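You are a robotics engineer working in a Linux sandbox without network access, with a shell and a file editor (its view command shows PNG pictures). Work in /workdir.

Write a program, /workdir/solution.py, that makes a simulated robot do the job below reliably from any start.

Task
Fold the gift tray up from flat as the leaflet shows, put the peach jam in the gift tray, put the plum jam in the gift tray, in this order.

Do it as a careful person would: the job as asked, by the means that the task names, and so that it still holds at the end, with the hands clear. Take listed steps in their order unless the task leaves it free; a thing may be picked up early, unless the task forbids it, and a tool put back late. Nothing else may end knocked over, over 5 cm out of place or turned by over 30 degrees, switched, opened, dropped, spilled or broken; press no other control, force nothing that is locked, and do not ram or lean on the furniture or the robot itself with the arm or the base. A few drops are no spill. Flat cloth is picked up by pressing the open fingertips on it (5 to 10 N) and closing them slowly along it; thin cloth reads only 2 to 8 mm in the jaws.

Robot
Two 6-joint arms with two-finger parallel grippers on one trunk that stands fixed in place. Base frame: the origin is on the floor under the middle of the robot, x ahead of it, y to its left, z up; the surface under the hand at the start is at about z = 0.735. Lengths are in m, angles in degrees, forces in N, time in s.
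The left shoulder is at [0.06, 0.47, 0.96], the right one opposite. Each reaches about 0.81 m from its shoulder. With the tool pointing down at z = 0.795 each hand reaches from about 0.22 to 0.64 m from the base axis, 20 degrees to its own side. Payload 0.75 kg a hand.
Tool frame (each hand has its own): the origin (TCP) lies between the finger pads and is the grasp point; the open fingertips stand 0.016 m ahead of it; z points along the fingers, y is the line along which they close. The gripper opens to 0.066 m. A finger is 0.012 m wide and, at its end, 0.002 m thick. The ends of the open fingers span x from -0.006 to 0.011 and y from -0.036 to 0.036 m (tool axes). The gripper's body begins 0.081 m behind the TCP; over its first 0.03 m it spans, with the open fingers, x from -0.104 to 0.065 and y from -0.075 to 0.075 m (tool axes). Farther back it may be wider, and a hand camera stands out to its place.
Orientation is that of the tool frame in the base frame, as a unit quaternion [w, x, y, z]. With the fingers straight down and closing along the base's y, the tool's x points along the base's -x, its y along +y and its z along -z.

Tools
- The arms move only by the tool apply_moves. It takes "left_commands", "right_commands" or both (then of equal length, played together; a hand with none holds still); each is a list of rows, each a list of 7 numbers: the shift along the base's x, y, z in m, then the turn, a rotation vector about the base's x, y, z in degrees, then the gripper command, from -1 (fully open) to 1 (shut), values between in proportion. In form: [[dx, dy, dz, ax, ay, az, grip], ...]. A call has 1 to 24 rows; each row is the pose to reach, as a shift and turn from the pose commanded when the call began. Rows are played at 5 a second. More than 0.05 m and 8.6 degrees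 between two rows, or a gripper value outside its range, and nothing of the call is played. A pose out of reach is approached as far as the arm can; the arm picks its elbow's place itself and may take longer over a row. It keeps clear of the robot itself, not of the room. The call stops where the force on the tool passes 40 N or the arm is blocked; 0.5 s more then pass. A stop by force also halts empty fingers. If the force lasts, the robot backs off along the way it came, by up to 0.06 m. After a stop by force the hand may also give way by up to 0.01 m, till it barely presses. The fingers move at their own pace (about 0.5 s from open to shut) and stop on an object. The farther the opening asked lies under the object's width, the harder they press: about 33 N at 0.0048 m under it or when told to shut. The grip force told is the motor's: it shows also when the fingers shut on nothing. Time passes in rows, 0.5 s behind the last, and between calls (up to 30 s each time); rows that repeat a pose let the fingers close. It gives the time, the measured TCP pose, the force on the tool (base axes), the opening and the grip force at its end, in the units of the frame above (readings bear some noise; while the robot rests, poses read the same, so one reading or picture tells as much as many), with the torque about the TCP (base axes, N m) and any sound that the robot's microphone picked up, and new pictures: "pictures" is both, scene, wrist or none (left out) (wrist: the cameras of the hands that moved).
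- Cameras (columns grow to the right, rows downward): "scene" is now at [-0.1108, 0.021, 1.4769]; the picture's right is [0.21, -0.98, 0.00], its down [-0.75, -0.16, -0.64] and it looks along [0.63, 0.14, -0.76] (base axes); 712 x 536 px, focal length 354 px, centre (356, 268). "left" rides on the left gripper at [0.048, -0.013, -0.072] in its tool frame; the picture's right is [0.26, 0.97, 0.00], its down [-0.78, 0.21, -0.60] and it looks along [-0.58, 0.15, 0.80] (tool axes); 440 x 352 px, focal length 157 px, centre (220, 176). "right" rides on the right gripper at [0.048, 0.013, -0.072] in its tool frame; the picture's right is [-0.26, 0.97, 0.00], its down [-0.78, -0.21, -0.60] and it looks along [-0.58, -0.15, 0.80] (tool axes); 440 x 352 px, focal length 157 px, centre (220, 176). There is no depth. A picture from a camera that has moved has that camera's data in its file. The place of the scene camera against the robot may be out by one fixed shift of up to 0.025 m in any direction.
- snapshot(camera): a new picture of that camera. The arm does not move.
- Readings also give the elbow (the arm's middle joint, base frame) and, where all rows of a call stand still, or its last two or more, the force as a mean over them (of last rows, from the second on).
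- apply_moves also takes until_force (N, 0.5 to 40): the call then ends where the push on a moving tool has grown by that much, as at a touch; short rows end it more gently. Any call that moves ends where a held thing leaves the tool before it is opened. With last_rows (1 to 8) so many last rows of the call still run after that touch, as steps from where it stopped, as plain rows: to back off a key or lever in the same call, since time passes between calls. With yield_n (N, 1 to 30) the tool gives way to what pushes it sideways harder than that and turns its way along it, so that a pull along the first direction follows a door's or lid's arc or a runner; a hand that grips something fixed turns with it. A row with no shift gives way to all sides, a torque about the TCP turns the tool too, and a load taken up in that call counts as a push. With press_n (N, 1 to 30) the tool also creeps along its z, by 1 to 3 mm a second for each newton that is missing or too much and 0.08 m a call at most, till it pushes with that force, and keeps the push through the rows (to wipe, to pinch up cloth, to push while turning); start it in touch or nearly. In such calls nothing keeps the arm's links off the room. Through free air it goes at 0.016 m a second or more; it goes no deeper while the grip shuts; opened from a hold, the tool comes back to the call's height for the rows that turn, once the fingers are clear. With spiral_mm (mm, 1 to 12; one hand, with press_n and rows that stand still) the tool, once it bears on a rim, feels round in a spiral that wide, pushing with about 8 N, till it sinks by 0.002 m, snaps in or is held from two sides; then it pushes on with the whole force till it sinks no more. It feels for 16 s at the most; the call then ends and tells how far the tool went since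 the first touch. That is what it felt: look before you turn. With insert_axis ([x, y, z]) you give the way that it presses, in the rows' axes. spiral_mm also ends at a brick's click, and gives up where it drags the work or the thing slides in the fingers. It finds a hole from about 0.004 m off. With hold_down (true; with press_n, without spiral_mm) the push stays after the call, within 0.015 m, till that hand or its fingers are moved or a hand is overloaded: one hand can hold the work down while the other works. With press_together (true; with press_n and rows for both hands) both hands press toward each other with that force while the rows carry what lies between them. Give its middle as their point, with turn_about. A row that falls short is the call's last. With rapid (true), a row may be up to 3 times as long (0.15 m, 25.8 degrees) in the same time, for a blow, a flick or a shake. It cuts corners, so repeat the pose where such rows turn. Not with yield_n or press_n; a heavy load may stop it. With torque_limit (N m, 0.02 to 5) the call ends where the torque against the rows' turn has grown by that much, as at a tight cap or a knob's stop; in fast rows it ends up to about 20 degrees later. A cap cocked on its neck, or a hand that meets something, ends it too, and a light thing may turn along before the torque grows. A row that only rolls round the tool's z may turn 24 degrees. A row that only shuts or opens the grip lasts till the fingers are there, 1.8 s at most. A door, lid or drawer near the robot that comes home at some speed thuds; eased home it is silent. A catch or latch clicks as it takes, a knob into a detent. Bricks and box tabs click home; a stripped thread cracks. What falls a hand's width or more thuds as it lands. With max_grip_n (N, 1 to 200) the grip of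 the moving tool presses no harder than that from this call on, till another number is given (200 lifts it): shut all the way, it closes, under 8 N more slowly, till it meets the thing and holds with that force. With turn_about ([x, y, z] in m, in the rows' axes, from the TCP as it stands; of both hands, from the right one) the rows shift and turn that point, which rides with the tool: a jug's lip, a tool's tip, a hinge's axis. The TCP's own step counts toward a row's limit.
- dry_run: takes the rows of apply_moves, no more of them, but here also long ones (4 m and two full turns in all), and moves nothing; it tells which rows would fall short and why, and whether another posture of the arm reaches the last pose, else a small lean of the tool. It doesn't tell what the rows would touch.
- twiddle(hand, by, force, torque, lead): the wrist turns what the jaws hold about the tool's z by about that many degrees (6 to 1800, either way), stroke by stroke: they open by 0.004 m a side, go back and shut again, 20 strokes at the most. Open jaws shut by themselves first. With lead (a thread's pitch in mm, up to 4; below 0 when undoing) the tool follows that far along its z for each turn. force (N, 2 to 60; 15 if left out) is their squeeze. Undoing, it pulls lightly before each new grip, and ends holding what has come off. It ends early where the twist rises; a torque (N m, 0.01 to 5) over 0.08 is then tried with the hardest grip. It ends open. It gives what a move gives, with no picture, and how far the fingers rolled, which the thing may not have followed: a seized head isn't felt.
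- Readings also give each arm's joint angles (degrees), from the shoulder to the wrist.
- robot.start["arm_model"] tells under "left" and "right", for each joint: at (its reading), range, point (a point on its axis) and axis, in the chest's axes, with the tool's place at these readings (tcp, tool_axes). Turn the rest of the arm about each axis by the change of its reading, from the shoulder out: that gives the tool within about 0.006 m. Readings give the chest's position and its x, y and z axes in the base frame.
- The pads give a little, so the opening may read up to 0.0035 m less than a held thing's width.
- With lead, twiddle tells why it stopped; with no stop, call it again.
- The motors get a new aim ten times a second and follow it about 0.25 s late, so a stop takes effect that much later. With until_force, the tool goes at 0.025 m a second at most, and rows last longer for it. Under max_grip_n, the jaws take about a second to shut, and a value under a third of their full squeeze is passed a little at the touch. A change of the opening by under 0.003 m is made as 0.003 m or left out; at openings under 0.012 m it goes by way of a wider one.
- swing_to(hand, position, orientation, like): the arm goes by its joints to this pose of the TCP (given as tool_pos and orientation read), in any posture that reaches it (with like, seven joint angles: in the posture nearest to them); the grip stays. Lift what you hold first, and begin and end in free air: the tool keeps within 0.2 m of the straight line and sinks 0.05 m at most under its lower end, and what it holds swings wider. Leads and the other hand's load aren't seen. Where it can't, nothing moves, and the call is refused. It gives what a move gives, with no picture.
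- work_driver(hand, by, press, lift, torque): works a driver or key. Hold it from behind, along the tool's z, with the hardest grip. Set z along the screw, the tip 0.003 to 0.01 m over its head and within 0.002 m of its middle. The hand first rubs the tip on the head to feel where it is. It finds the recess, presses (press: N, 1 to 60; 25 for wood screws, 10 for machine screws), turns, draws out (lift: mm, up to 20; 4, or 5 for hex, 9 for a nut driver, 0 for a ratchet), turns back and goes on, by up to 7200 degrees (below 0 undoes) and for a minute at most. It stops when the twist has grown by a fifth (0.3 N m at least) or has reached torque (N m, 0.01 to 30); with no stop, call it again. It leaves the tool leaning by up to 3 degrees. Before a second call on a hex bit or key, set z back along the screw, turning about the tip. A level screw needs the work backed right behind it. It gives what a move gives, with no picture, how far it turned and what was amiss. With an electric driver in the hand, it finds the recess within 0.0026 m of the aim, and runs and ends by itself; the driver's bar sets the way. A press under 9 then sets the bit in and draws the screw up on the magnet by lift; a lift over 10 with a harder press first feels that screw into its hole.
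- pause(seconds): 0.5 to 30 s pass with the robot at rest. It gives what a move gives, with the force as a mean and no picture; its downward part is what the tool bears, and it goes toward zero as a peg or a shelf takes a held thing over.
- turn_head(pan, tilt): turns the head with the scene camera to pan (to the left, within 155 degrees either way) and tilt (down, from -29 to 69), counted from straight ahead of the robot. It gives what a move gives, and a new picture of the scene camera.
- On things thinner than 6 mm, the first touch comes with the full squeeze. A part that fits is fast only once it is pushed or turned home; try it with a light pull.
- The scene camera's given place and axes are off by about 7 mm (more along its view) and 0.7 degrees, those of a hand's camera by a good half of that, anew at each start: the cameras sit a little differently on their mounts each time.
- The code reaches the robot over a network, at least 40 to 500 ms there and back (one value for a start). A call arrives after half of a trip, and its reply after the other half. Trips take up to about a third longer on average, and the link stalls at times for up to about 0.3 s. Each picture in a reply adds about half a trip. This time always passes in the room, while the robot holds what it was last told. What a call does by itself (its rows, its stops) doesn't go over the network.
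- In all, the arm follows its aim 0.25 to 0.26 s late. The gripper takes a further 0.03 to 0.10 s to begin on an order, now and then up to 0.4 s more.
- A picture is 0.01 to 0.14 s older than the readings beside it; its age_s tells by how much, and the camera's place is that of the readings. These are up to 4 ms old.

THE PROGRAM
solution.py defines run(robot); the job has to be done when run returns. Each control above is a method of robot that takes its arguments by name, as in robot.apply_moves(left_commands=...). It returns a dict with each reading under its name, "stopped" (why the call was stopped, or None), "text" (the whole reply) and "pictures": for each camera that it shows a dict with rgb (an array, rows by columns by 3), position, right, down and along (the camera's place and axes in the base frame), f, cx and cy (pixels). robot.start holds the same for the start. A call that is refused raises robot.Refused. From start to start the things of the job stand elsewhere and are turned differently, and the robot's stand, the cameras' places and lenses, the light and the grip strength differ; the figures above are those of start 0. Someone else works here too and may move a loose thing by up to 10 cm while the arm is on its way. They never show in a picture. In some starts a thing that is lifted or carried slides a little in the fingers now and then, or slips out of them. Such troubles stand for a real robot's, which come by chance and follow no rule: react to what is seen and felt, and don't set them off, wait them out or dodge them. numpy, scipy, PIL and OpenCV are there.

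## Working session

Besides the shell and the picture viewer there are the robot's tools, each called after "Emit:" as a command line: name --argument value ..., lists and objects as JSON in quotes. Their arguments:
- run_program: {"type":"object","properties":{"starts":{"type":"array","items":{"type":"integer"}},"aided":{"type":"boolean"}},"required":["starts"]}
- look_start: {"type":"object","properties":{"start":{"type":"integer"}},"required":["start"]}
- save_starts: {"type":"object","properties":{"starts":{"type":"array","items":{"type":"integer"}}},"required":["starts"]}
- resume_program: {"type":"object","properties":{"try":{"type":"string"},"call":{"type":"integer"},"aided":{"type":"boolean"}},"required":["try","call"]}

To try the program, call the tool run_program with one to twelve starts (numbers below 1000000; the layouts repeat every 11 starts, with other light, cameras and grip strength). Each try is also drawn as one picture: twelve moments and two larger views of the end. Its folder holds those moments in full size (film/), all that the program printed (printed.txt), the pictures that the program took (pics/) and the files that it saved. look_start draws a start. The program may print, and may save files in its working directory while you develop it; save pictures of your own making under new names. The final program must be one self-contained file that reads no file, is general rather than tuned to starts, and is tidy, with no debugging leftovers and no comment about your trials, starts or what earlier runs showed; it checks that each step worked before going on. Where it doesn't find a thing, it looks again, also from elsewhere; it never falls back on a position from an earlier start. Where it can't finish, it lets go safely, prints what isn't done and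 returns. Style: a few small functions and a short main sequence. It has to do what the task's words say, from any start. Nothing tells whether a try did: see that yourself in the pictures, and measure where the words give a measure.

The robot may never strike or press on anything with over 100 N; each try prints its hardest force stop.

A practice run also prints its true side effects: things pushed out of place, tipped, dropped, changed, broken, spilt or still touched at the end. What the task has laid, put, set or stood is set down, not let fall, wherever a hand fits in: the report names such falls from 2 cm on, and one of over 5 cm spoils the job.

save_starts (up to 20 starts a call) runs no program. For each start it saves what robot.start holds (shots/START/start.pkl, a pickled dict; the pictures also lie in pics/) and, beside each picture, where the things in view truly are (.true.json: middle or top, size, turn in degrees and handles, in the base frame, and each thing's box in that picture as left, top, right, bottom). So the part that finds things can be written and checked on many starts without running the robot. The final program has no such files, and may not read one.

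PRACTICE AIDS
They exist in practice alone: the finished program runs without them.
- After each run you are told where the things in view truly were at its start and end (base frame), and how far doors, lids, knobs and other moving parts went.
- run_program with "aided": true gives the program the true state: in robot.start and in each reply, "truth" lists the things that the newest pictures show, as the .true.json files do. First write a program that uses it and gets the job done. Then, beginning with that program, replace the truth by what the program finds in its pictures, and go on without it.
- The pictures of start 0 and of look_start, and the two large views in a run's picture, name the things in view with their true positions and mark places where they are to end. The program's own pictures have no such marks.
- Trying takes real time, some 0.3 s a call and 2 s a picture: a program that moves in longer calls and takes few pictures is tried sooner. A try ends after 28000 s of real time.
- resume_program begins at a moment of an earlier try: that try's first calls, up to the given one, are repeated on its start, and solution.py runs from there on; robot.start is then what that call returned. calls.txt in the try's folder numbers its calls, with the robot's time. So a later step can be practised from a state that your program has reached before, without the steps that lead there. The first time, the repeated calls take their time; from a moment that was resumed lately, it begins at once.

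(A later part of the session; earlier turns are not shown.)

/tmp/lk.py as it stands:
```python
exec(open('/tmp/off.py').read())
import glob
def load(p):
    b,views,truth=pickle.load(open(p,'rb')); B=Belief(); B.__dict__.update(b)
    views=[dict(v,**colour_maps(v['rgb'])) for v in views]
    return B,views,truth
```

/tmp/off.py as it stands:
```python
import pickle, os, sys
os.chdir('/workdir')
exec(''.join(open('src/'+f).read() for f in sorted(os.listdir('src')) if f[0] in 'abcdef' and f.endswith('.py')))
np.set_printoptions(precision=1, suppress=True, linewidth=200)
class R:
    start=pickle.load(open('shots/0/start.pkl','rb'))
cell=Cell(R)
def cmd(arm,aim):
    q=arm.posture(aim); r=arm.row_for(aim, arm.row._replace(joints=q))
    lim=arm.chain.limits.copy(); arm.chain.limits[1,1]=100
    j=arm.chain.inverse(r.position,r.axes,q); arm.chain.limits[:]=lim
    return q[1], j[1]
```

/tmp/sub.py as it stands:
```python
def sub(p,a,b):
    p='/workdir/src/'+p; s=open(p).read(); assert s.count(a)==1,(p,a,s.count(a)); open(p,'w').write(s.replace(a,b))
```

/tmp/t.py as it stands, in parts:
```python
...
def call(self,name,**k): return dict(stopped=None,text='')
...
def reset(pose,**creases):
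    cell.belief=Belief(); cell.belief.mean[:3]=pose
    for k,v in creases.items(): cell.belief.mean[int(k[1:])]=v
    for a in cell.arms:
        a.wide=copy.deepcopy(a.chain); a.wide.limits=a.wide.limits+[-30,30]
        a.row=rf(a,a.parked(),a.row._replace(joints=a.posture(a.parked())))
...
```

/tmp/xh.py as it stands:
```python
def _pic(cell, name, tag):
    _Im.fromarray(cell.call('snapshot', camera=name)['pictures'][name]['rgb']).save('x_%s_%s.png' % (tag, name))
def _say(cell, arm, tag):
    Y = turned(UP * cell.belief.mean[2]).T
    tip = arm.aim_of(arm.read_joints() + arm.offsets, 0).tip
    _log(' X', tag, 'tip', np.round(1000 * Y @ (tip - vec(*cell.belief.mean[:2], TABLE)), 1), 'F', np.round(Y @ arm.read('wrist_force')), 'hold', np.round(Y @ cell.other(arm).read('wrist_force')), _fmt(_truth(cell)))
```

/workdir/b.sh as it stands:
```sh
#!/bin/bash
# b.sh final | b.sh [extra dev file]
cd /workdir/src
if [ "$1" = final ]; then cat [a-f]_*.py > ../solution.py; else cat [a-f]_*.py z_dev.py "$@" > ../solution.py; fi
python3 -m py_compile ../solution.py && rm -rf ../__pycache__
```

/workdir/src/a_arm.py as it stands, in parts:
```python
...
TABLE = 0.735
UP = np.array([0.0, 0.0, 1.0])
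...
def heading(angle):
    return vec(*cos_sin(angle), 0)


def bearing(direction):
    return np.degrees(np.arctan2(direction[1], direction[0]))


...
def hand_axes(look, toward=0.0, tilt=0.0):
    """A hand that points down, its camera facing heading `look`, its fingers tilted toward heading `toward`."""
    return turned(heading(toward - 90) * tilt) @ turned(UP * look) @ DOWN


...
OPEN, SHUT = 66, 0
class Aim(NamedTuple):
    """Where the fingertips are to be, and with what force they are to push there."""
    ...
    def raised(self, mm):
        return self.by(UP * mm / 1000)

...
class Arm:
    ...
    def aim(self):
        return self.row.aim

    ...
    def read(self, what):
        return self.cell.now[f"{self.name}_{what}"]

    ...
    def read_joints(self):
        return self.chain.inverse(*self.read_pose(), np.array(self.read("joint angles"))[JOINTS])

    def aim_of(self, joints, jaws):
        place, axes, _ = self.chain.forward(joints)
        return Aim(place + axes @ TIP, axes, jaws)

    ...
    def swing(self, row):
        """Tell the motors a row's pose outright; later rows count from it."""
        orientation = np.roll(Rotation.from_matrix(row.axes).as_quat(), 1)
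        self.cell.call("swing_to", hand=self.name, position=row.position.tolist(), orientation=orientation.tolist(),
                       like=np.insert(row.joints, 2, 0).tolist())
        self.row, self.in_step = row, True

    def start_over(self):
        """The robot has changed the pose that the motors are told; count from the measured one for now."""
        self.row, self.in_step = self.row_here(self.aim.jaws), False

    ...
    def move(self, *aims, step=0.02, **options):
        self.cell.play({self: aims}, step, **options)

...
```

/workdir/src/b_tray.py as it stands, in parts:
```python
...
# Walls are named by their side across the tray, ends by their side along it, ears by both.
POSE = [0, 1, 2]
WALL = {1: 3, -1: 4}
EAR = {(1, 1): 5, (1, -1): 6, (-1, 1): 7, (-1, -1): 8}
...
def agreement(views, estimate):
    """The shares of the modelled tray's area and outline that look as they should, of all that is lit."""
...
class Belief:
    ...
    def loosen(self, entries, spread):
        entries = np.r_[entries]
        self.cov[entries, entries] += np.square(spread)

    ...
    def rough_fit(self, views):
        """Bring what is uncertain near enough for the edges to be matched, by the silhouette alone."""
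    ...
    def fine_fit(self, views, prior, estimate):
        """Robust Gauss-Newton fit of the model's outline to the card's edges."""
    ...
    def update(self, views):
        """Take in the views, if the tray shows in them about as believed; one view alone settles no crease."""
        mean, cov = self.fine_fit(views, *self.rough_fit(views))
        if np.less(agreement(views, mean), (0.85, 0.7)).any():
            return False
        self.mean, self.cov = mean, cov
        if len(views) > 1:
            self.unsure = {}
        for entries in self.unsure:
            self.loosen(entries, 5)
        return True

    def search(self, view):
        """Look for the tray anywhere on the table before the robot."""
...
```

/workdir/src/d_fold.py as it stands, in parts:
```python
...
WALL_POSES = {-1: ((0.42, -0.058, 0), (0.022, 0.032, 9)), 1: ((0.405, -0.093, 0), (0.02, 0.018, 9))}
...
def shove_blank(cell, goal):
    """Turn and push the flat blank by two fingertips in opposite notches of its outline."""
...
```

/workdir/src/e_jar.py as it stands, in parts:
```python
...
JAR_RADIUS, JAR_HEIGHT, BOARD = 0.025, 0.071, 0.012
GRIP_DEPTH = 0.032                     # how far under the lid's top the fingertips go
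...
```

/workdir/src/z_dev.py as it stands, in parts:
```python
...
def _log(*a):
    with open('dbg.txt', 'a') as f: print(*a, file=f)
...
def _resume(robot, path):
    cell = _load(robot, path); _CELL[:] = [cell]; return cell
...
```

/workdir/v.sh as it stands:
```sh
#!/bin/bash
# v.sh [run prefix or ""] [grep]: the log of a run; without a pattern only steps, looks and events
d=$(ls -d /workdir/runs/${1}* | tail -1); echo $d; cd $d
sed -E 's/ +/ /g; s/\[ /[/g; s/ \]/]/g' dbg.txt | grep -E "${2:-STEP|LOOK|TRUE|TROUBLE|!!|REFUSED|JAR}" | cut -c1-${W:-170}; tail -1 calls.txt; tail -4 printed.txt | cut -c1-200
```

```bash
cd /workdir; cat > /tmp/p.py <<'EOF'
exec(open('/tmp/sub.py').read())
sub('b_tray.py','''        mean, cov = self.fine_fit(views, *self.rough_fit(views))
        if np.less(agreement(views, mean), (0.85, 0.7)).any():
            return False
''','''        for _ in range(2):
            mean, cov = self.fine_fit(views, *self.rough_fit(views))
            if np.greater(agreement(views, mean), (0.85, 0.75)).all():
                break
            self.loosen(CREASES, 6)
        else:
            return False
''')
sub('b_tray.py','POSE = [0, 1, 2]\n','POSE, CREASES = [0, 1, 2], slice(3, 15)\n')
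EOF
python3 /tmp/p.py; ./b.sh; cat > /tmp/e7.py <<'EOF'
exec(open('/tmp/lk.py').read())
rng=np.random.default_rng(0)
files=[f for r in sys.argv[1:] for f in sorted(glob.glob('runs/%s*/look*.pkl'%r))]
n=bad=0
for f in files:
    B,views,truth=load(f); ok=B.update(views); m=B.mean.copy()
    if not ok or agreement(views,m)[1]<0.8: print('GOOD?',ok,f[5:],len(views),np.round(agreement(views,m),2)*100,'err',(m[:15]-truth)*np.r_[1000,1000,np.ones(13)],flush=True)
    if len(views)>1 and rng.random()<0.5:
        B,views,truth=load(f); d=rng.uniform(0.05,0.1); B.mean[:2]+=d*heading(rng.uniform(0,360))[:2]; B.mean[2]+=rng.uniform(-1,1)*d*200
        ok=B.update(views); n+=1
        if ok and norm(B.mean[:2]-m[:2])>0.006: print('BAD',f[5:],np.round(agreement(views,B.mean),2)*100,(B.mean[:15]-m[:15])*np.r_[1000,1000,np.ones(13)],flush=True)
print(n)
EOF
(python3 /tmp/e7.py 082_start101 090_start111 > /tmp/o1.txt & python3 /tmp/e7.py 082_start103 090_start114  > /tmp/o2.txt; wait); cat /tmp/o1.txt /tmp/o2.txt | cut -c1-190
```

```text
GOOD? True 082_start101/look186.pkl 1 [98. 76.] err [ -0.7  -1.1   0.2   8.9   3.9 -11.1  -0.6 -11.1  -0.7  -0.1   0.3   0.   -0.2   0.2   0.2]
BAD 082_start101/look197.pkl [97. 88.] [-7.3  0.6  0.1 -0.1 -0.6  0.  -0.8  2.   0.5  3.   1.   0.8  1.6 -0.2 -0.1]
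GOOD? True 082_start101/look202.pkl 3 [96. 80.] err [-0.3  1.4 -0.3  0.6 -9.3 -0.5 -0.5  0.1 -0.5 -0.5  0.3  0.1 -0.1  0.2  0.3]
GOOD? True 082_start101/look231.pkl 3 [96. 79.] err [ 0.9  1.4 -0.2  0.8 -9.6 -0.4 -0.4  0.2 -0.6 -0.2  0.4  0.2 -0.6  0.4  0.4]
GOOD? True 082_start101/look307.pkl 3 [95. 79.] err [  0.6   1.4  -0.7   0.  -10.2  -0.3  -0.4  -0.1  -0.6  -0.3   0.4   0.2  -0.4   0.4   0.4]
GOOD? True 082_start101/look336.pkl 3 [96. 78.] err [  1.5   0.9  -0.1   0.6 -10.4  -0.2  -0.3   0.1  -0.6  -0.5   0.3   0.2  -0.3   0.3   0.4]
GOOD? True 082_start101/look365.pkl 3 [95. 79.] err [  1.5   1.1  -0.5   0.4 -10.6  -0.2  -0.2   0.1  -0.5  -0.5   0.3   0.2  -0.3   0.4   0.4]
BAD 082_start101/look389.pkl [97. 85.] [16.5 -0.  -0.2  0.8 -0.2 -0.   0.   0.   2.2 -5.9 -1.8 -1.6  2.3  1.   0.8]
GOOD? True 082_start101/look415.pkl 2 [93. 80.] err [  1.5   0.8  -0.6   0.3 -10.7  -0.9  -0.3  -0.3  -0.5  -0.8   0.5   0.3  -0.6   0.4   0.4]
GOOD? True 090_start111/look124.pkl 2 [91. 80.] err [  2.2   0.5   0.7   1.1 -12.2   0.2  -0.1   1.2  -1.4  -0.4   0.1   0.2  -0.2   0.1   0. ]
BAD 090_start111/look224.pkl [91. 85.] [ 6.  -2.  -1.3  0.2  0.6 -0.3 -0.2  0.1 -0.1 -0.1  1.1  0.3  0.   0.  -0.1]
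42
BAD 082_start103/look099.pkl [97. 88.] [-8.1  0.1 -0.   0.8  1.4  0.  -0.   0.   0.   0.  -0.  -0.  -0.  -0.   0. ]
BAD 082_start103/look115.pkl [96. 79.] [15.1 -0.7  0.3  1.4 -0.6 -0.  -0.  -0.4  0.1 -0.  -0.  -0.   0.  -0.  -0. ]
GOOD? True 082_start103/look127.pkl 3 [95. 77.] err [ 4.9 -1.2  0.7  0.7 -9.8 -0.1 -0.9 -0.5 -0.6 -0.1  0.2  0.3 -0.5  0.1  0.1]
GOOD? True 082_start103/look140.pkl 1 [97. 79.] err [ 5.  -1.9  1.   7.6  0.1 -8.6 -0.9 -5.4 -0.6  0.1  0.2  0.3 -0.5  0.1  0.1]
GOOD? True 082_start103/look156.pkl 3 [95. 77.] err [ 6.2 -1.6  0.2  0.9 -9.9 -0.  -0.9 -0.3 -0.6 -0.2  0.2  0.3 -0.4  0.1  0.1]
GOOD? True 082_start103/look203.pkl 3 [93. 75.] err [  6.6  -1.3   0.4   0.5 -10.4  -0.5  -0.9   0.5  -0.7  -0.3   0.3   0.3  -0.5   0.2   0.2]
GOOD? True 082_start103/look232.pkl 3 [93. 75.] err [  7.2  -1.1   0.2   0.8 -10.5   0.2  -0.9  -0.   -0.7  -0.3   0.3   0.4  -0.4   0.1   0.2]
GOOD? True 082_start103/look253.pkl 2 [93. 79.] err [  7.9  -0.5   0.5   0.6 -10.3  -0.4  -0.8  -0.3  -0.7  -0.6   0.5   0.4  -0.7   0.2   0.3]
37
```

```bash
cd /workdir; python3 - <<'EOF'
import glob,re,numpy as np
lay={0:(.42,-.012,.559,.241,.461,.292),1:(.464,-.081,.624,.245,.515,.237),2:(.418,-.121,.396,.23,.475,.308),3:(.482,-.06,.546,.294,.451,.239),4:(.496,-.041,.385,.29,.47,.22),5:(.441,-.145,.42,.238,.529,.253),6:(.468,-.049,.601,.229,.492,.242),7:(.42,-.04,.447,.326,.532,.256),8:(.451,-.083,.389,.352,.451,.261),9:(.451,-.143,.42,.232,.529,.239),10:(.462,-.069,.392,.224,.469,.303)}
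seen=set()
for d in sorted(glob.glob('runs/0[6-9]*')):
    try: L=open(d+'/dbg.txt').read().split('\n')
    except: continue
    s=int(re.search(r'start(\d+)',d)[1]); la=lay[s%11]
    for l in L:
        m=re.match(r' JAR #(\d+) (\w+) (\w+) .* true \[(.*?), (.*?), (.*?)\]',l)
        if m and float(m[6])>0.778:
            p=np.array([float(m[4]),float(m[5])]); q=la[2:4] if m[2]=='peach' else la[4:6]; seen.add(s)
            if np.linalg.norm(p-q)>0.004: print(d,l)
    prev=None
    for l in L:
        m=re.search(r'(?:\| |TRUE )\((-?\d+) (-?\d+) (-?\d+)\)',l)
        if m:
            p=np.array([int(m[1]),int(m[2])])
            if prev is not None and np.linalg.norm(p-prev)>14 and not re.search('shove|carry|slide|scoop',l): print(d,prev,l[:110])
            prev=p
print(sorted(seen))
EOF
```

```text
runs/079_start6 [348 -50]   #744 l press_ridge [-93 -25  40] d [-2  0 -3] F3 w42.8  | (349 -35 -73) w+:76 w-:83 e++:82 e+-:79 e-+:79 e--
runs/079_start6 [349 -35]   #745 l let_go [-90 -23 119] d [0 0 0] F6 w63.0  | (357 -47 -85) w+:75 w-:88 e++:82 e+-:79 e-+:79 e--:85 o+:6
runs/081_start11 [336 -96]   #186 r fold_ears [12  0 89] d [0 1 1] F8 w29.7  | (322 -97 -90) w+:78 w-:82 e++:82 e+-:80 e-+:83 e--:81
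runs/081_start12 [431 -83]   #63 r let_go [ 31 -48  99] d [ 5  3 13] F7 w0.0  | (435 -59 -1) w-:78
runs/081_start12 [438 -54]   #81 r let_go [ 30 -47  99] d [ 6  2 14] F6 w0.0  | (441 -32 2) w-:82
runs/082_start101 [424 -39]   #64 r let_go [ 31 -48  99] d [ 8  4 19] F13 w0.0  | (427 -12 5) w-:77
runs/082_start101 [423 -55]   #93 r let_go [ 30 -47  97] d [ 8  2 17] F8 w0.0  | (426 -35 5) w-:82 e+-:-6 e--:-6
runs/082_start101 [ 411 -105]   #149 l let_go [ 33  50 100] d [ 6 -7 24] F5 w0.0  | (410 -139 -8) w+:72 w-:80 e+-:-15 e--:-15
runs/082_start101 [406 -99]   #178 l let_go [ 31  49 102] d [ 6 -6 24] F7 w0.0  | (408 -128 -5) w+:76 w-:76 e+-:-15 e--:-15
runs/082_start101 [ 410 -102]   #207 l let_go [ 31  47 100] d [ 6 -4 25] F6 w0.0  | (410 -118 -5) w+:79 w-:77 e+-:-15 e--:-15
runs/082_start101 [ 405 -102]   #236 l let_go [ 30  47 102] d [ 8 -5 24] F6 w0.0  | (407 -127 -4) w+:80 w-:77 e+-:-15 e--:-15
runs/082_start101 [ 414 -114]   #283 l let_go [31 46 99] d [ 6 -5 25] F9 w0.0  | (415 -140 -8) w+:82 w-:73 e++:-3 e+-:-15 e-+:-3 e--:-15
runs/082_start101 [ 405 -101]   #312 l let_go [ 30  49 102] d [ 6 -3 23] F6 w0.0  | (405 -125 -5) w+:82 w-:75 e++:-4 e+-:-15 e-+:-4 e--:-15
runs/082_start101 [411 -99]   #341 l let_go [ 31  48 102] d [ 7 -1 21] F6 w0.0  | (411 -122 -3) w+:83 w-:74 e++:-4 e+-:-15 e-+:-4 e--:-15
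runs/082_start101 [ 402 -102]   #370 l let_go [ 31  47 103] d [ 5 -7 24] F12 w0.0  | (403 -125 -6) w+:83 w-:77 e++:-4 e+-:-15 e-+:-4 e--:-15
runs/082_start102 [439 -82]   #64 r let_go [ 31 -49  99] d [ 7  2 15] F7 w0.0  | (443 -59 0) w-:77 e+-:-3 e--:-3
runs/082_start102 [447 -54]   #82 r let_go [ 32 -48  99] d [ 6  2 17] F7 w0.0  | (449 -33 5) w-:81 e+-:-3 e--:-3
runs/082_start102 [428 -56]   #111 r let_go [ 30 -47  98] d [ 7  0 15] F7 w0.0  | (429 -36 4) w-:84 e+-:-6 e--:-6
runs/082_start103 [ 405 -100]   #103 l let_go [32 46 98] d [ 6 -3 22] F6 w0.0  | (403 -131 -9) w+:75 w-:78 e++:-3 e+-:-16 e-+:-3 e--:-16
runs/082_start103 [401 -96]   #132 l let_go [30 49 99] d [ 6 -4 25] F6 w0.0  | (402 -125 -5) w+:78 w-:77 e++:-3 e+-:-16 e-+:-3 e--:-16
runs/082_start103 [ 405 -107]   #179 l let_go [30 50 99] d [ 8 -4 25] F5 w0.0  | (406 -134 -8) w+:81 w-:75 e++:-5 e+-:-16 e-+:-5 e--:-16
runs/082_start103 [400 -96]   #208 l let_go [ 29  52 100] d [ 5 -4 23] F7 w0.0  | (402 -125 -5) w+:82 w-:76 e++:-5 e+-:-16 e-+:-5 e--:-16
runs/082_start104 [ 403 -104]   #101 l let_go [30 49 99] d [ 4 -2 24] F6 w0.0  | (399 -135 -11) w+:72 w-:79 e+-:-13 e--:-13
runs/082_start104 [ 402 -102]   #130 l let_go [ 30  43 101] d [ 6 -4 22] F7 w0.0  | (403 -135 -5) w+:77 w-:76 e+-:-13 e--:-13
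runs/082_start104 [ 402 -100]   #159 l let_go [ 31  45 100] d [ 4 -3 25] F7 w0.0  | (402 -126 -6) w+:80 w-:76 e+-:-13 e--:-13
runs/082_start106 [424 -60]   #75 r let_go [ 30 -48  99] d [ 6  2 14] F6 w0.0  | (425 -39 6) w-:78
runs/082_start106 [ 418 -102]   #132 l let_go [34 50 98] d [ 4 -4 21] F5 w0.0  | (415 -132 -9) w+:73 w-:80 e+-:-17 e--:-17
runs/082_start106 [ 409 -102]   #161 l let_go [ 31  46 100] d [ 5 -4 25] F10 w0.0  | (409 -131 -7) w+:77 w-:78 e+-:-17 e--:-17
runs/082_start106 [ 410 -102]   #190 l let_go [ 32  44 101] d [ 5 -4 23] F5 w0.0  | (410 -131 -5) w+:80 w-:76 e+-:-17 e--:-17
runs/082_start106 [ 405 -101]   #219 l let_go [ 30  49 102] d [ 5 -6 24] F6 w0.0  | (403 -125 -6) w+:80 w-:74 e+-:-17 e--:-17
runs/082_start106 [407 -97]   #248 l let_go [ 30  52 103] d [ 6 -3 28] F6 w0.0  | (408 -123 -4) w+:80 w-:74 e+-:-17 e--:-17
runs/082_start106 [ 407 -100]   #277 l let_go [ 32  51 103] d [ 7 -5 26] F5 w0.0  | (407 -124 -6) w+:81 w-:73 e+-:-17 e--:-16
runs/082_start106 [ 406 -103]   #306 l let_go [ 31  48 103] d [ 7 -3 23] F6 w0.0  | (405 -125 -6) w+:81 w-:75 e+-:-17 e--:-16
runs/082_start107 [408 -99]   #116 l let_go [32 46 98] d [ 8 -2 21] F6 w0.0  | (408 -128 -8) w+:76 w-:76 e++:-2 e+-:-14 e-+:-2 e--:-14
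runs/082_start107 [402 -98]   #145 l let_go [ 31  47 100] d [ 5 -3 20] F6 w0.0  | (402 -129 -4) w+:79 w-:76 e++:-2 e+-:-14 e-+:-2 e--:-14
runs/082_start107 [402 -97]   #174 l let_go [ 30  48 101] d [ 7 -5 25] F6 w0.0  | (402 -125 -4) w+:80 w-:75 e++:-3 e+-:-14 e-+:-2 e--:-14
runs/082_start107 [403 -97]   #203 l let_go [29 50 99] d [ 7 -4 22] F5 w0.0  | (407 -126 -1) w+:80 w-:73 e++:-3 e+-:-14 e-+:-3 e--:-14
runs/082_start107 [ 403 -103]   #232 l let_go [32 44 99] d [ 8 -6 24] F6 w0.0  | (404 -127 -6) w+:81 w-:74 e++:-2 e+-:-14 e-+:-2 e--:-14
runs/082_start107 [402 -99]   #261 l let_go [ 31  48 101] d [ 8 -5 27] F8 w0.0  | (405 -128 -2) w+:82 w-:72 e++:-3 e+-:-14 e-+:-3 e--:-14
runs/082_start107 [ 402 -100]   #290 l let_go [ 31  48 103] d [ 4 -4 23] F6 w0.0  | (403 -126 -3) w+:82 w-:74 e++:-2 e+-:-14 e-+:-2 e--:-14
runs/082_start107 [403 -98]   #319 l let_go [ 30  53 103] d [ 8 -2 24] F6 w0.0  | (404 -122 -4) w+:82 w-:72 e++:-3 e+-:-14 e-+:-3 e--:-14
runs/082_start107 [403 -99]   #348 l let_go [ 31  50 103] d [ 4 -4 20] F6 w0.0  | (403 -124 -4) w+:82 w-:72 e++:-3 e+-:-14 e-+:-3 e--:-14
runs/082_start107 [403 -99]   #377 l let_go [ 30  55 103] d [ 6 -6 22] F6 w0.0  | (404 -121 -3) w+:82 w-:71 e++:-3 e+-:-14 e-+:-3 e--:-14
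runs/082_start107 [ 407 -107]   #424 l let_go [ 32  51 101] d [ 9 -5 26] F6 w0.0  | (407 -133 -7) w+:82 w-:72 e++:-3 e+-:-14 e-+:-3 e--:-14
runs/082_start107 [401 -98]   #453 l let_go [ 32  51 102] d [ 8 -2 19] F5 w0.0  | (400 -121 -6) w+:82 w-:72 e++:-3 e+-:-14 e-+:-3 e--:-14
runs/086_start101 [324 -41]   #292 l press_ridge [-93 -27  40] d [0 0 0] F1 w43.4  | (327 -23 -70) w+:82 w-:81 e++:80 e+-:77 e-+:82 e--:86
runs/086_start101 [327 -23]   #293 l let_go [-91 -25 120] d [ 6  2 10] F6 w63.4  | (336 -39 -88) w+:81 w-:88 e++:80 e+-:77 e-+:82 e--:85 o
runs/086_start102 [ 348 -102]   #153 r fold_ears [12  0 89] d [ 0 -1  0] F6 w29.7  | (334 -104 -91) w+:76 w-:79 e++:80 e+-:77 e-+:79 e--:79
runs/086_start105 [ 353 -107]   #152 r fold_ears [12  0 89] d [ 0  1 -1] F7 w29.7  | (339 -108 -92) w+:76 w-:80 e++:83 e+-:78 e-+:82 e--:81
runs/086_start107  JAR #638 peach scene [403 361 812] true [0.39, 0.359, 0.782] tilt 0
runs/086_start107  JAR #641 peach left [395 359 820] true [0.39, 0.359, 0.782] tilt 0
runs/086_start107 [343 -49]   #231 l press_ridge [-88 -24  46] d [0 0 0] F2 w42.7  | (345 -35 -75) w+:81 w-:84 e++:81 e+-:77 e-+:81 e--:85
runs/086_start107 [345 -35]   #232 l let_go [-86 -22 126] d [ 6  4 10] F7 w62.6  | (353 -47 -88) w+:80 w-:88 e++:81 e+-:77 e-+:81 e--:86 o
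runs/086_start107 [340 -49]   #319 l press_ridge [-91 -27  39] d [0 0 0] F4 w42.5  | (343 -29 -68) w+:82 w-:80 e++:80 e+-:77 e-+:87 e--:87
runs/086_start107 [343 -29]   #320 l let_go [-88 -25 118] d [4 2 9] F6 w62.5  | (351 -46 -86) w+:81 w-:88 e++:80 e+-:76 e-+:81 e--:85 o+:7
runs/086_start107 [330 -47]   #445 l press_ridge [-93 -27  37] d [0 0 0] F1 w42.7  | (335 -28 -69) w+:82 w-:82 e++:80 e+-:77 e-+:87 e--:87
runs/086_start107 [335 -28]   #446 l let_go [-90 -25 117] d [ 4  4 11] F6 w62.6  | (342 -44 -87) w+:81 w-:88 e++:80 e+-:76 e-+:81 e--:85 o
runs/088_start102 [337 -28]   #303 l let_go [-87 -22 121] d [ 4  6 10] F7 w60.5  | (345 -40 -90) w+:85 w-:89 e++:81 e+-:79 e-+:82 e--:86 o
runs/088_start102 [344 -37]   #340 l press_ridge [-92 -20  42] d [0 0 0] F6 w42.3  | (347 -23 -76) w+:85 w-:84 e++:81 e+-:79 e-+:82 e--:87
runs/088_start102 [341 -40]   #467 l press_ridge [-92 -24  42] d [0 0 0] F1 w41.6  | (342 -22 -74) w+:85 w-:83 e++:80 e+-:79 e-+:82 e--:86
runs/088_start102 [342 -22]   #468 l let_go [-89 -22 122] d [ 4  1 11] F7 w61.6  | (351 -35 -88) w+:84 w-:89 e++:80 e+-:79 e-+:82 e--:86 o
runs/088_start102 [345 -49]   #556 l press_ridge [-95 -16  38] d [0 0 0] F6 w42.3  | (344 -35 -82) w+:85 w-:88 e++:80 e+-:79 e-+:82 e--:87
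runs/089_start106 [357 -91]   #178 l fold_ear [-126  -68   38] d [0 0 0] F6 w0.0  | (369 -104 -91) w+:83 w-:82 e++:85 e+-:79 e-+:-38 e--:-
[1, 2, 4, 7, 8, 9, 10, 11, 12, 16, 17, 101, 102, 103, 104, 105, 106, 107, 108, 109, 110, 111, 112, 113, 114]
```

```bash
cd /workdir; cat > /tmp/e8.py <<'EOF'
import glob,re,pickle,sys,numpy as np
for r in sys.argv[1:]:
  for d in sorted(glob.glob('runs/%s*'%r)):
    try: L=open(d+'/dbg.txt').read().split('\n')
    except: continue
    out=[]
    for l in L:
        m=re.match(r'  #(\d+) l (pick_jar|pack_jar|set_down) .* w(\d+\.\d)',l)
        if m and 35<float(m[3])<60:
            try: dd,b,arms,T=pickle.load(open(d+'/state%03d.pkl'%int(m[1]),'rb'))
            except: continue
            tip=arms[0]['row'][0][0]
            k=min(('peach jam','plum jam'),key=lambda k:np.linalg.norm(np.array(T[k]['centre'])-tip) if k in T else 9)
            out.append('%s%d/%s'%(k[1],round(1000*(T[k]['centre'][2]-tip[2])),T[k].get('tilt')))
    if out: print(d[5:],' '.join(out))
EOF
python3 /tmp/e8.py 08 09 | cut -c1-200
```

```text
081_start10 e-3/0 e-12/1 e-10/1 e-6/0 e-2/0 l-2/0 l-6/1 l-6/1 l-5/1 l-1/1
081_start11 e2/0 e3/0 e3/0 e5/0 e-1/1 l3/0 l2/0 l2/0 l3/0 l0/0
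081_start12 e3/0 e-1/0 e0/1 e2/1 e-1/1 l2/0 l-1/0 l-3/0 l-1/0 l-2/0
081_start17 e-2/0 e-6/0 e-5/0 e-3/0 e-2/0 l6/0 l0/1 l-1/1 l1/1 l0/1
081_start9 e2/0 e-12/2 e-5/0 e-2/1 e-2/0 l8/0 l4/0 l4/0 l5/0 l2/0
082_start101 e0/0 e-10/1 e-9/0 e-5/0 e-2/0 l1/0 l-5/1 l-4/1 l0/0 l-2/0
082_start103 e0/0 e-11/1 e-12/2 e-6/1 e-1/1 l2/0 l-2/1 l-5/1 l0/0 l-2/0
082_start104 e-6/0 e-13/0 e-12/0 e-9/0 e-2/0 l-6/0 l-5/0 l-6/1 l-6/1 l-2/1
082_start105 e5/0 e3/1 e3/0 e7/0 e4/0 l5/0 l-1/1 l-3/1 l1/0 l-2/0
082_start106 e0/0 e-13/1 e-11/0 e-9/0 e-2/0 l2/0 l-4/1 l-2/0 l2/0 l-2/0
082_start107 e-5/0 e-18/2 e-17/1 e-18/1 e-2/1 l0/0 l-6/1 l-8/1 l-6/1 l-2/0
082_start16 e1/0 e-9/0 e-5/1 e-2/1 e-1/1 l2/0 l3/0 l1/1 l4/0 l-1/1
086_start101 e2/0 e-5/1 e-1/1 e-1/1 e-2/0 l2/0 l-3/1 l-2/1 l-1/0 l-2/0
086_start105 e6/0 e-1/1 e0/1 e4/0 e-1/0 l5/0 l2/1 l-2/1 l3/1 l-1/1
086_start107 e-6/0 e-6/0 e-17/1 e-14/0 e-13/0 e-2/0 l-1/0 l-3/1 l-7/1 l-6/1 l-2/0
088_start101 e2/0 e-4/1 e-3/1 e1/0 e-2/0 l0/0 l-5/1 l-4/1 l-3/0 l-2/0
088_start107 e-6/0 e-21/2 e-17/1 e-14/1 e-2/0 l-2/0 l-8/1 l-8/1 l-2/0 l-2/0
089_start102 e-2/0 e-4/1 e-4/1 e-1/0 e-2/0 l2/0 l-1/0 l-6/1 l-2/0 l-2/0
089_start106 e2/0 e-10/1 e-5/1 e0/1 e-2/0 l6/0 l2/0 l-1/1 l5/0 l0/0
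089_start108 e-2/0 e-8/1 e-7/0 e-5/0 e-2/0 l-3/0 l-6/0 l-7/1 l-5/0 l-2/0
089_start109 e-7/0 e-15/1 e-13/1 e-10/0 e-2/0 l-2/0 l-7/1 l-9/1 l-6/0 l-2/0
090_start106 e0/0 e-8/1 e-10/1 e-5/1 e-2/0 l7/0 l7/0 l5/1 l7/0 l3/0
090_start110 e2/0 e1/1 e-1/0 e4/0 e-2/0 l0/0 l-3/1 l-2/0 l3/1 l-2/0
090_start111 e0/0 e-9/1 e-6/1 e0/1 e-1/1 l4/0 l1/0 l-1/0 l1/0 l-2/0
090_start112 e0/0 e-6/1 e-8/1 e-4/1 e-2/0 l2/0 l3/0 l0/1 l2/0 l-2/0
090_start113 e-4/0 e-8/0 e-7/1 e-5/1 e-1/1 l2/0 l0/0 l-2/1 l1/0 l-2/0
090_start114 e-2/0 e-11/1 e-10/1 e-7/1 e-1/1 l4/0 l2/1 l1/1 l3/1 l0/1
```

```bash
cd /workdir; W=100 ./v.sh 088_start107 "JAR|pick_jar|pack_jar|set_down" | head -40; python3 - <<'EOF'
import pickle,glob
d,b,arms,T=pickle.load(open(sorted(glob.glob('/workdir/runs/090_start110/state*.pkl'))[-1],'rb')); print(T['peach jam']); print(T['gift tray']); print(list(T))
EOF
```

```text
/workdir/runs/088_start107
STEP #241 pack_jar peach
 JAR #244 peach scene [399 354 812] true [0.389, 0.352, 0.782] tilt 0
 JAR #244 plum scene [462 261 812] true [0.451, 0.261, 0.782] tilt 0
 #246 l pick_jar [-407 46 110] d [-3 0 3] F5 w65.9 | (339 -46 -89) w+:89 w-:90 e++:90 e+-:90 e-+:90 
 JAR #247 peach left [395 350 820] true [0.389, 0.352, 0.782] tilt 0
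 #248 l pick_jar [-397 60 53] d [0 1 1] F5 w65.9 | (339 -46 -89) w+:89 w-:90 e++:90 e+-:90 e-+:90 e-
 #249 l pick_jar [-397 60 53] d [0 0 -1] F6 w49.9 | (339 -46 -89) w+:89 w-:90 e++:90 e+-:90 e-+:90 e
 #250 l pack_jar [42 2 114] d [-4 -6 -14] F10 w49.9 | (339 -46 -89) w+:89 w-:90 e++:90 e+-:90 e-+:90
 #253 l pack_jar [42 2 112] d [-2 -3 -11] F20 w49.9 | (339 -46 -89) w+:89 w-:90 e++:90 e+-:90 e-+:90
 #254 l set_down [42 2 57] d [-1 -3 -9] F4 w49.9 | (339 -46 -89) w+:89 w-:90 e++:90 e+-:90 e-+:90 e-
 #255 l set_down [42 2 40] d [2 -1 4] F17 w49.9 | (339 -46 -89) w+:89 w-:90 e++:90 e+-:90 e-+:90 e--
 #256 l set_down [42 2 40] d [-3 -2 -10] F10 w63.7 | (339 -46 -89) w+:89 w-:90 e++:90 e+-:90 e-+:90 
 #257 l set_down [42 2 112] d [-1 0 1] F6 w63.7 | (339 -46 -89) w+:89 w-:90 e++:90 e+-:90 e-+:90 e--
 JAR #259 peach scene [341 -91 812] true [0.341, -0.087, 0.773] tilt 0
 JAR #259 plum scene [463 261 812] true [0.45, 0.261, 0.782] tilt 0
STEP #260 pack_jar plum
 JAR #261 peach scene [342 -91 812] true [0.341, -0.087, 0.773] tilt 0
 JAR #261 plum scene [462 261 812] true [0.45, 0.261, 0.782] tilt 0
 #263 l pick_jar [-316 109 110] d [1 1 0] F4 w63.7 | (339 -46 -89) w+:89 w-:90 e++:90 e+-:90 e-+:90 
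 JAR #264 plum left [459 257 816] true [0.45, 0.261, 0.782] tilt 0
 #265 l pick_jar [-303 123 49] d [0 -1 -1] F5 w63.7 | (339 -46 -89) w+:89 w-:90 e++:90 e+-:90 e-+:90
 #266 l pick_jar [-303 123 49] d [1 -1 -2] F7 w51.1 | (339 -46 -89) w+:89 w-:90 e++:90 e+-:90 e-+:90
 #267 l pack_jar [-35 2 114] d [-4 -3 -6] F5 w51.1 | (339 -46 -89) w+:89 w-:90 e++:90 e+-:90 e-+:90 
 #270 l pack_jar [-35 2 112] d [-2 -2 -7] F13 w51.1 | (339 -46 -89) w+:89 w-:90 e++:90 e+-:90 e-+:90
 #271 l set_down [-35 2 57] d [2 -1 -1] F3 w51.1 | (339 -46 -89) w+:89 w-:90 e++:90 e+-:90 e-+:90 e-
 #272 l set_down [-35 2 40] d [2 0 0] F12 w51.1 | (339 -46 -89) w+:89 w-:90 e++:90 e+-:90 e-+:90 e--
 #273 l set_down [-35 2 40] d [2 0 0] F4 w64.1 | (339 -46 -89) w+:89 w-:90 e++:90 e+-:90 e-+:90 e--:
 #274 l set_down [-35 2 112] d [-1 0 3] F6 w64.1 | (339 -46 -89) w+:89 w-:90 e++:90 e+-:90 e-+:90 e-
 JAR #276 peach scene [342 -91 812] true [0.341, -0.087, 0.773] tilt 0
 JAR #276 plum scene [342 -12 812] true [0.34, -0.009, 0.773] tilt 0
277 577.9 s snapshot
All done.
{'name': 'peach jam', 'centre': [0.347, -0.076, 0.773], 'size': [0.05, 0.05, 0.071], 'yaw': 33.0, 'tilt': 0, 'foot_top_z': [0.738, 0.809]}
{'name': 'gift tray', 'centre': [0.349, -0.046, 0.736], 'size': [0.186, 0.113, 0.003], 'yaw': -89.0, 'tilt': 0, 'foot_top_z': [0.735, 0.738]}
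['gift tray', 'peach jam', 'gift tray inside', 'plum jam', 'gift tray front wall', 'gift tray right front ear', 'gift tray right outer wall', 'gift tray left front ear', 'gift tray right wall top', 'gift tray left outer wall', 'gift tray back wall', 'gift tray left inner wall', 'gift tray right inner wall', 'gift tray left wall top', 'gift tray right back ear', 'gift tray left back ear', 'small jam board', 'leaflet']
```

```bash
cd /workdir; for d in runs/08[1-9]* runs/09*; do s=${d##*start}; echo -n "$((s%11)):$(grep -m1 TRUE $d/dbg.txt | cut -d')' -f1 | tr -d 'TRUE(') |"; done | tr '|' '\n' | sort -n | uniq -c | tr '\n' ' '; cat > /tmp/x.py <<'EOF'
exec(open('/tmp/xh.py').read()) if False else None
def _say(cell, arm, tag):
    tip = arm.aim_of(arm.read_joints() + arm.offsets, 0).tip
    _log(' X', tag, 'tip', np.round(1000 * (tip - TABLE * UP), 1), 'F', np.round(arm.read('wrist_force')), _T['peach jam']['centre'], _T['peach jam']['tilt'], 'clock', cell.now['clock'])
def run(robot):
    cell = _resume(robot, '/workdir/runs/088_start107/state253.pkl'); arm = cell.left
    top = arm.aim
    for n, rows in ((2, 12), (3, 12), (5, 12)):
        arm.move(top.raised(-40), carrying=True); _say(cell, arm, 'pre')
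        for k in range(3):
            r = cell.call('apply_moves', left_commands=[[0, 0, 0, 0, 0, 0, 1]] * 6, press_n=n, insert_axis=[0, 0, -1]); _say(cell, arm, 'press %d' % n); _log(r['stopped'])
        arm.start_over(); arm.move(arm.aim.raised(30), carrying=True); arm.swing(arm.row); arm.move(top, carrying=True)
EOF
./b.sh /tmp/x.py
```

```text
      2 0:  420 -12 -66        2 1:  464 -81 -64        4 2:  418 -121 35        1 3:        5 3:  482 -60 -79        2 4:  496 -41 -59        3 5:  441 -145 56        3 6:  468 -49 -54        3 7:  420 -40 -18        3 8:        3 8:  451 -83 -83        2 9:  451 -143 -86        2 10:  462 -69 -54  
```

Emit:
resume_program --try "088_start107" --call 253 --aided true

```text
start 107: the program ran to its end; ended at 569 s after 21 calls; force stops 0; side effects: gift peach is still touched; picture: runs/091_start107/film.png
truly, at the start (base frame, m): gift tray middle [0.451, -0.083, 0.736], turned 97.0 degrees; peach jam middle [0.389, 0.352, 0.782], turned -138.0 degrees; gift tray inside top [0.447, -0.084, 0.738], turned 97.0 degrees; plum jam middle [0.451, 0.261, 0.782], turned -158.0 degrees; gift tray back wall middle [0.369, -0.094, 0.736], turned to -0.0 degrees (shut 90.0, open 0.0); gift tray right back ear middle [0.355, 0.02, 0.736], turned to -0.0 degrees (shut 90.0, open 0.0); small jam board middle [0.42, 0.306, 0.741], turned -146.0 degrees; gift tray right inner wall middle [0.428, 0.095, 0.736], turned to -0.0 degrees (shut 90.0, open 0.0); gift tray right wall top middle [0.432, 0.066, 0.736], turned to -0.0 degrees (shut 90.0, open 0.0); gift tray left back ear middle [0.385, -0.207, 0.736], turned to 0.0 degrees (shut 90.0, open 0.0); gift tray right outer wall middle [0.436, 0.036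, 0.736], turned to 0.0 degrees (shut 90.0, open 0.0); gift tray left outer wall middle [0.467, -0.202, 0.736], turned to 0.0 degrees (shut 90.0, open 0.0); gift tray right front ear middle [0.517, 0.041, 0.736], turned to -0.0 degrees (shut 90.0, open 0.0); gift tray left wall top middle [0.47, -0.232, 0.736], turned to -0.0 degrees (shut 90.0, open 0.0); gift tray front wall middle [0.534, -0.072, 0.736], turned to -0.0 degrees (shut 90.0, open 0.0); gift tray left inner wall middle [0.474, -0.261, 0.736], turned to -0.0 degrees (shut 90.0, open 0.0)
truly, at the end (base frame, m): gift tray middle [0.339, -0.046, 0.736], turned 91.0 degrees; peach jam middle [0.341, -0.084, 0.837], turned 178.0 degrees; gift tray inside top [0.335, -0.046, 0.738], turned 91.0 degrees; plum jam middle [0.45, 0.261, 0.782], turned -158.0 degrees; gift tray left wall top middle [0.341, -0.136, 0.79], turned to 87.8 degrees (shut 90.0, open 0.0); gift tray left inner wall middle [0.341, -0.132, 0.764], turned to 91.5 degrees (shut 90.0, open 0.0); gift tray left outer wall middle [0.341, -0.14, 0.763], turned to 89.5 degrees (shut 90.0, open 0.0); gift tray left front ear middle [0.373, -0.136, 0.762], turned to 89.5 degrees (shut 90.0, open 0.0); gift tray left back ear middle [0.309, -0.137, 0.762], turned to 89.5 degrees (shut 90.0, open 0.0); gift tray front wall middle [0.396, -0.045, 0.763], turned to 89.4 degrees (shut 90.0, open 0.0); gift tray back wall middle [0.283, -0.047, 0.763], turned to 90.1 degrees (shut 90.0, open 0.0); gift tray right wall top middle [0.338, 0.044, 0.79], turned to 88.2 degrees (shut 90.0, open 0.0); gift tray right inner wall middle [0.338, 0.04, 0.764], turned to 91.0 degrees (shut 90.0, open 0.0); gift tray right outer wall middle [0.338, 0.048, 0.763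], turned to 89.5 degrees (shut 90.0, open 0.0); gift tray right front ear middle [0.37, 0.045, 0.762], turned to 89.5 degrees (shut 90.0, open 0.0); gift tray right back ear middle [0.306, 0.044, 0.762], turned to 89.5 degrees (shut 90.0, open 0.0)
truly, parts that move: gift tray back wall turns from 90 (shut) to 0 (open) degrees: -0 at the start, -0 to 155.1 on the way, 90.1 at the end; gift tray right back ear turns from 90 (shut) to 0 (open) degrees: -0 at the start, -59.7 to 136.2 on the way, 89.5 at the end; gift tray right inner wall turns from 90 (shut) to 0 (open) degrees: -0 at the start, -0 to 109.2 on the way, 91 at the end; gift tray right wall top turns from 90 (shut) to 0 (open) degrees: -0 at the start, -0.1 to 97.3 on the way, 88.2 at the end; gift tray left back ear turns from 90 (shut) to 0 (open) degrees: 0 at the start, -59.7 to 139.8 on the way, 89.5 at the end; gift tray right outer wall turns from 90 (shut) to 0 (open) degrees: 0 at the start, 0 to 90.5 on the way, 89.5 at the end; gift tray left outer wall turns from 90 (shut) to 0 (open) degrees: 0 at the start, 0 to 90.5 on the way, 89.5 at the end; gift tray right front ear turns from 90 (shut) to 0 (open) degrees: -0 at the start, -31.3 to 141.3 on the way, 89.5 at the end
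```

```bash
cd /workdir; W=260 ./v.sh 091 " X|!!|None|stop"
```

```text
/workdir/runs/091_start107
 X pre tip [342. -90.2 64.1] F [1. -2. 2.] [0.339, -0.085, 0.793] 1 clock 537.6
 X press 2 tip [342.2 -90.3 49.9] F [1. -3. 1.] [0.34, -0.085, 0.779] 1 clock 539.6
None
 X press 2 tip [342.8 -91.5 44.2] F [0. 0. 9.] [0.34, -0.087, 0.773] 0 clock 541.6
None
 X press 2 tip [342.8 -91.5 44.2] F [-1. 1. 5.] [0.34, -0.087, 0.773] 0 clock 543.6
None
 X pre tip [345.4 -86.3 64.6] F [0. -3. 2.] [0.343, -0.081, 0.794] 1 clock 548.6
 X press 3 tip [345.3 -86. 45.8] F [1. -3. 1.] [0.343, -0.081, 0.775] 1 clock 550.6
None
 X press 3 tip [346.1 -88. 44.1] F [-2. 3. 8.] [0.344, -0.083, 0.773] 0 clock 552.6
None
 X press 3 tip [346.1 -88. 44.1] F [-2. 3. 4.] [0.344, -0.083, 0.773] 0 clock 554.7
None
 X pre tip [343.9 -88.1 65.3] F [2. -3. 2.] [0.341, -0.083, 0.795] 1 clock 559.7
 X press 5 tip [343.3 -87.6 46.3] F [2. -3. 2.] [0.341, -0.083, 0.776] 1 clock 561.7
None
 X press 5 tip [344.3 -89.8 44.4] F [0. -1. 9.] [0.342, -0.085, 0.773] 0 clock 563.7
None
 X press 5 tip [344.3 -89.8 44.3] F [-2. 6. 6.] [0.342, -0.085, 0.773] 0 clock 565.7
None
274 569.3 s apply_moves
```

```bash
cd /workdir; cat > /tmp/t6.py <<'EOF'
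exec(open('/tmp/off.py').read())
arm=cell.left
def ok(top,tilt):
    outward = bearing(top - arm.shoulder)
    try:
        for up in (0,65,90):
            aim=Aim(top + 0.004 * heading(outward) - GRIP_DEPTH * UP, hand_axes(outward, outward, tilt), OPEN).raised(up)
            if cmd(arm,aim)[1]>69.5: return False
        return True
    except Trouble: return False
for d in np.arange(0.2,0.82,0.02):
    print('%.2f'%d,[t for t in range(0,61,5) if ok(arm.shoulder*[1,1,0]+d*heading(-25)+UP*(TABLE+JAR_HEIGHT),t)])
EOF
python3 /tmp/t6.py | sed -n '1,4p;20,40p'; cat > /tmp/t7.py <<'EOF'
exec(open('/tmp/t.py').read().split("for d in itertools")[0])
for y in np.arange(0.1,-0.26,-0.05):
    row=''
    for x in np.arange(0.32,0.61,0.04):
        c=''
        for yaw in (-86,-60,-18,35,56):
            reset((x,y,yaw))
            try: shove_blank(cell,np.array(WALL_POSES[-1][0])); c+='.'
            except Trouble: c+='X'
        row+=' '+c
    print('%5.2f'%y,row)
EOF
python3 /tmp/t7.py
```

```text
0.20 [0, 5, 10, 15, 20, 25, 30, 35, 40]
0.22 [0, 5, 10, 15, 20, 25, 30, 35, 40, 45]
0.24 [0, 5, 10, 15, 20, 25, 30, 35, 40, 45, 50]
0.26 [0, 5, 10, 15, 20, 25, 30, 35, 40, 45, 50, 55, 60]
0.58 [0, 5, 10, 15, 20, 25, 30, 35, 40, 45, 50, 55, 60]
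0.60 [5, 10, 15, 20, 25, 30, 35, 40, 45, 50, 55, 60]
0.62 [10, 15, 20, 25, 30, 35, 40, 45, 50, 55, 60]
0.64 [15, 20, 25, 30, 35, 40, 45, 50, 55, 60]
0.66 [20, 25, 30, 35, 40, 45, 50, 55, 60]
0.68 [25, 30, 35, 40, 45, 50, 55, 60]
0.70 [30, 35, 40, 45, 50, 55, 60]
0.72 [40, 45, 50, 55, 60]
0.74 [50, 55, 60]
0.76 []
0.78 []
0.80 []
 0.10  ..... ..... ..... ..... ..... ..X.. ..X.. ..X..
 0.05  ..... ..... ..... ..... ..... ..... ..X.. ..X..
 0.00  ..... ..... ..... ..... ..... ..... ..... ..X..
-0.05  ..... ..... ..... ..... ..... ..... ..... ..XX.
-0.10  ..... ..... ..... ..... ..... ..... ...X. X..X.
-0.15  ..... ..... ..... ..... ..... ...X. X..X. X..XX
-0.20  ..... ..... ..... ..... ...X. X..X. X..XX X..XX
-0.25  ..... ..... ..... ...X. X..X. X..XX XX.XX XXXXX
```

```bash
cd /workdir; cat > /tmp/t8.py <<'EOF'
exec(open('/tmp/off.py').read())
arm=cell.left
for d in np.arange(0.66,0.78,0.01):
    ok=[]
    for t in range(30,61,5):
        try:
            if all(cmd(arm,Aim(arm.shoulder*[1,1,0]+d*heading(-50)+UP*(TABLE+h),hand_axes(-50,-50,t),0))[1]<69.5 for h in (0,0.08,0.125)): ok.append(t)
        except Trouble: pass
    print('%.2f'%d,ok)
EOF
python3 /tmp/t8.py
```

```text
0.66 [30, 35, 40, 45, 50, 55, 60]
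0.67 [30, 35, 40, 45, 50, 55, 60]
0.68 [30, 35, 40, 45, 50, 55, 60]
0.69 [30, 35, 40, 45, 50, 55, 60]
0.70 [35, 40, 45, 50, 55, 60]
0.71 [40, 45, 50, 55, 60]
0.72 [40, 45, 50, 55, 60]
0.73 [50, 55, 60]
0.74 [60]
0.75 []
0.76 []
0.77 []
```

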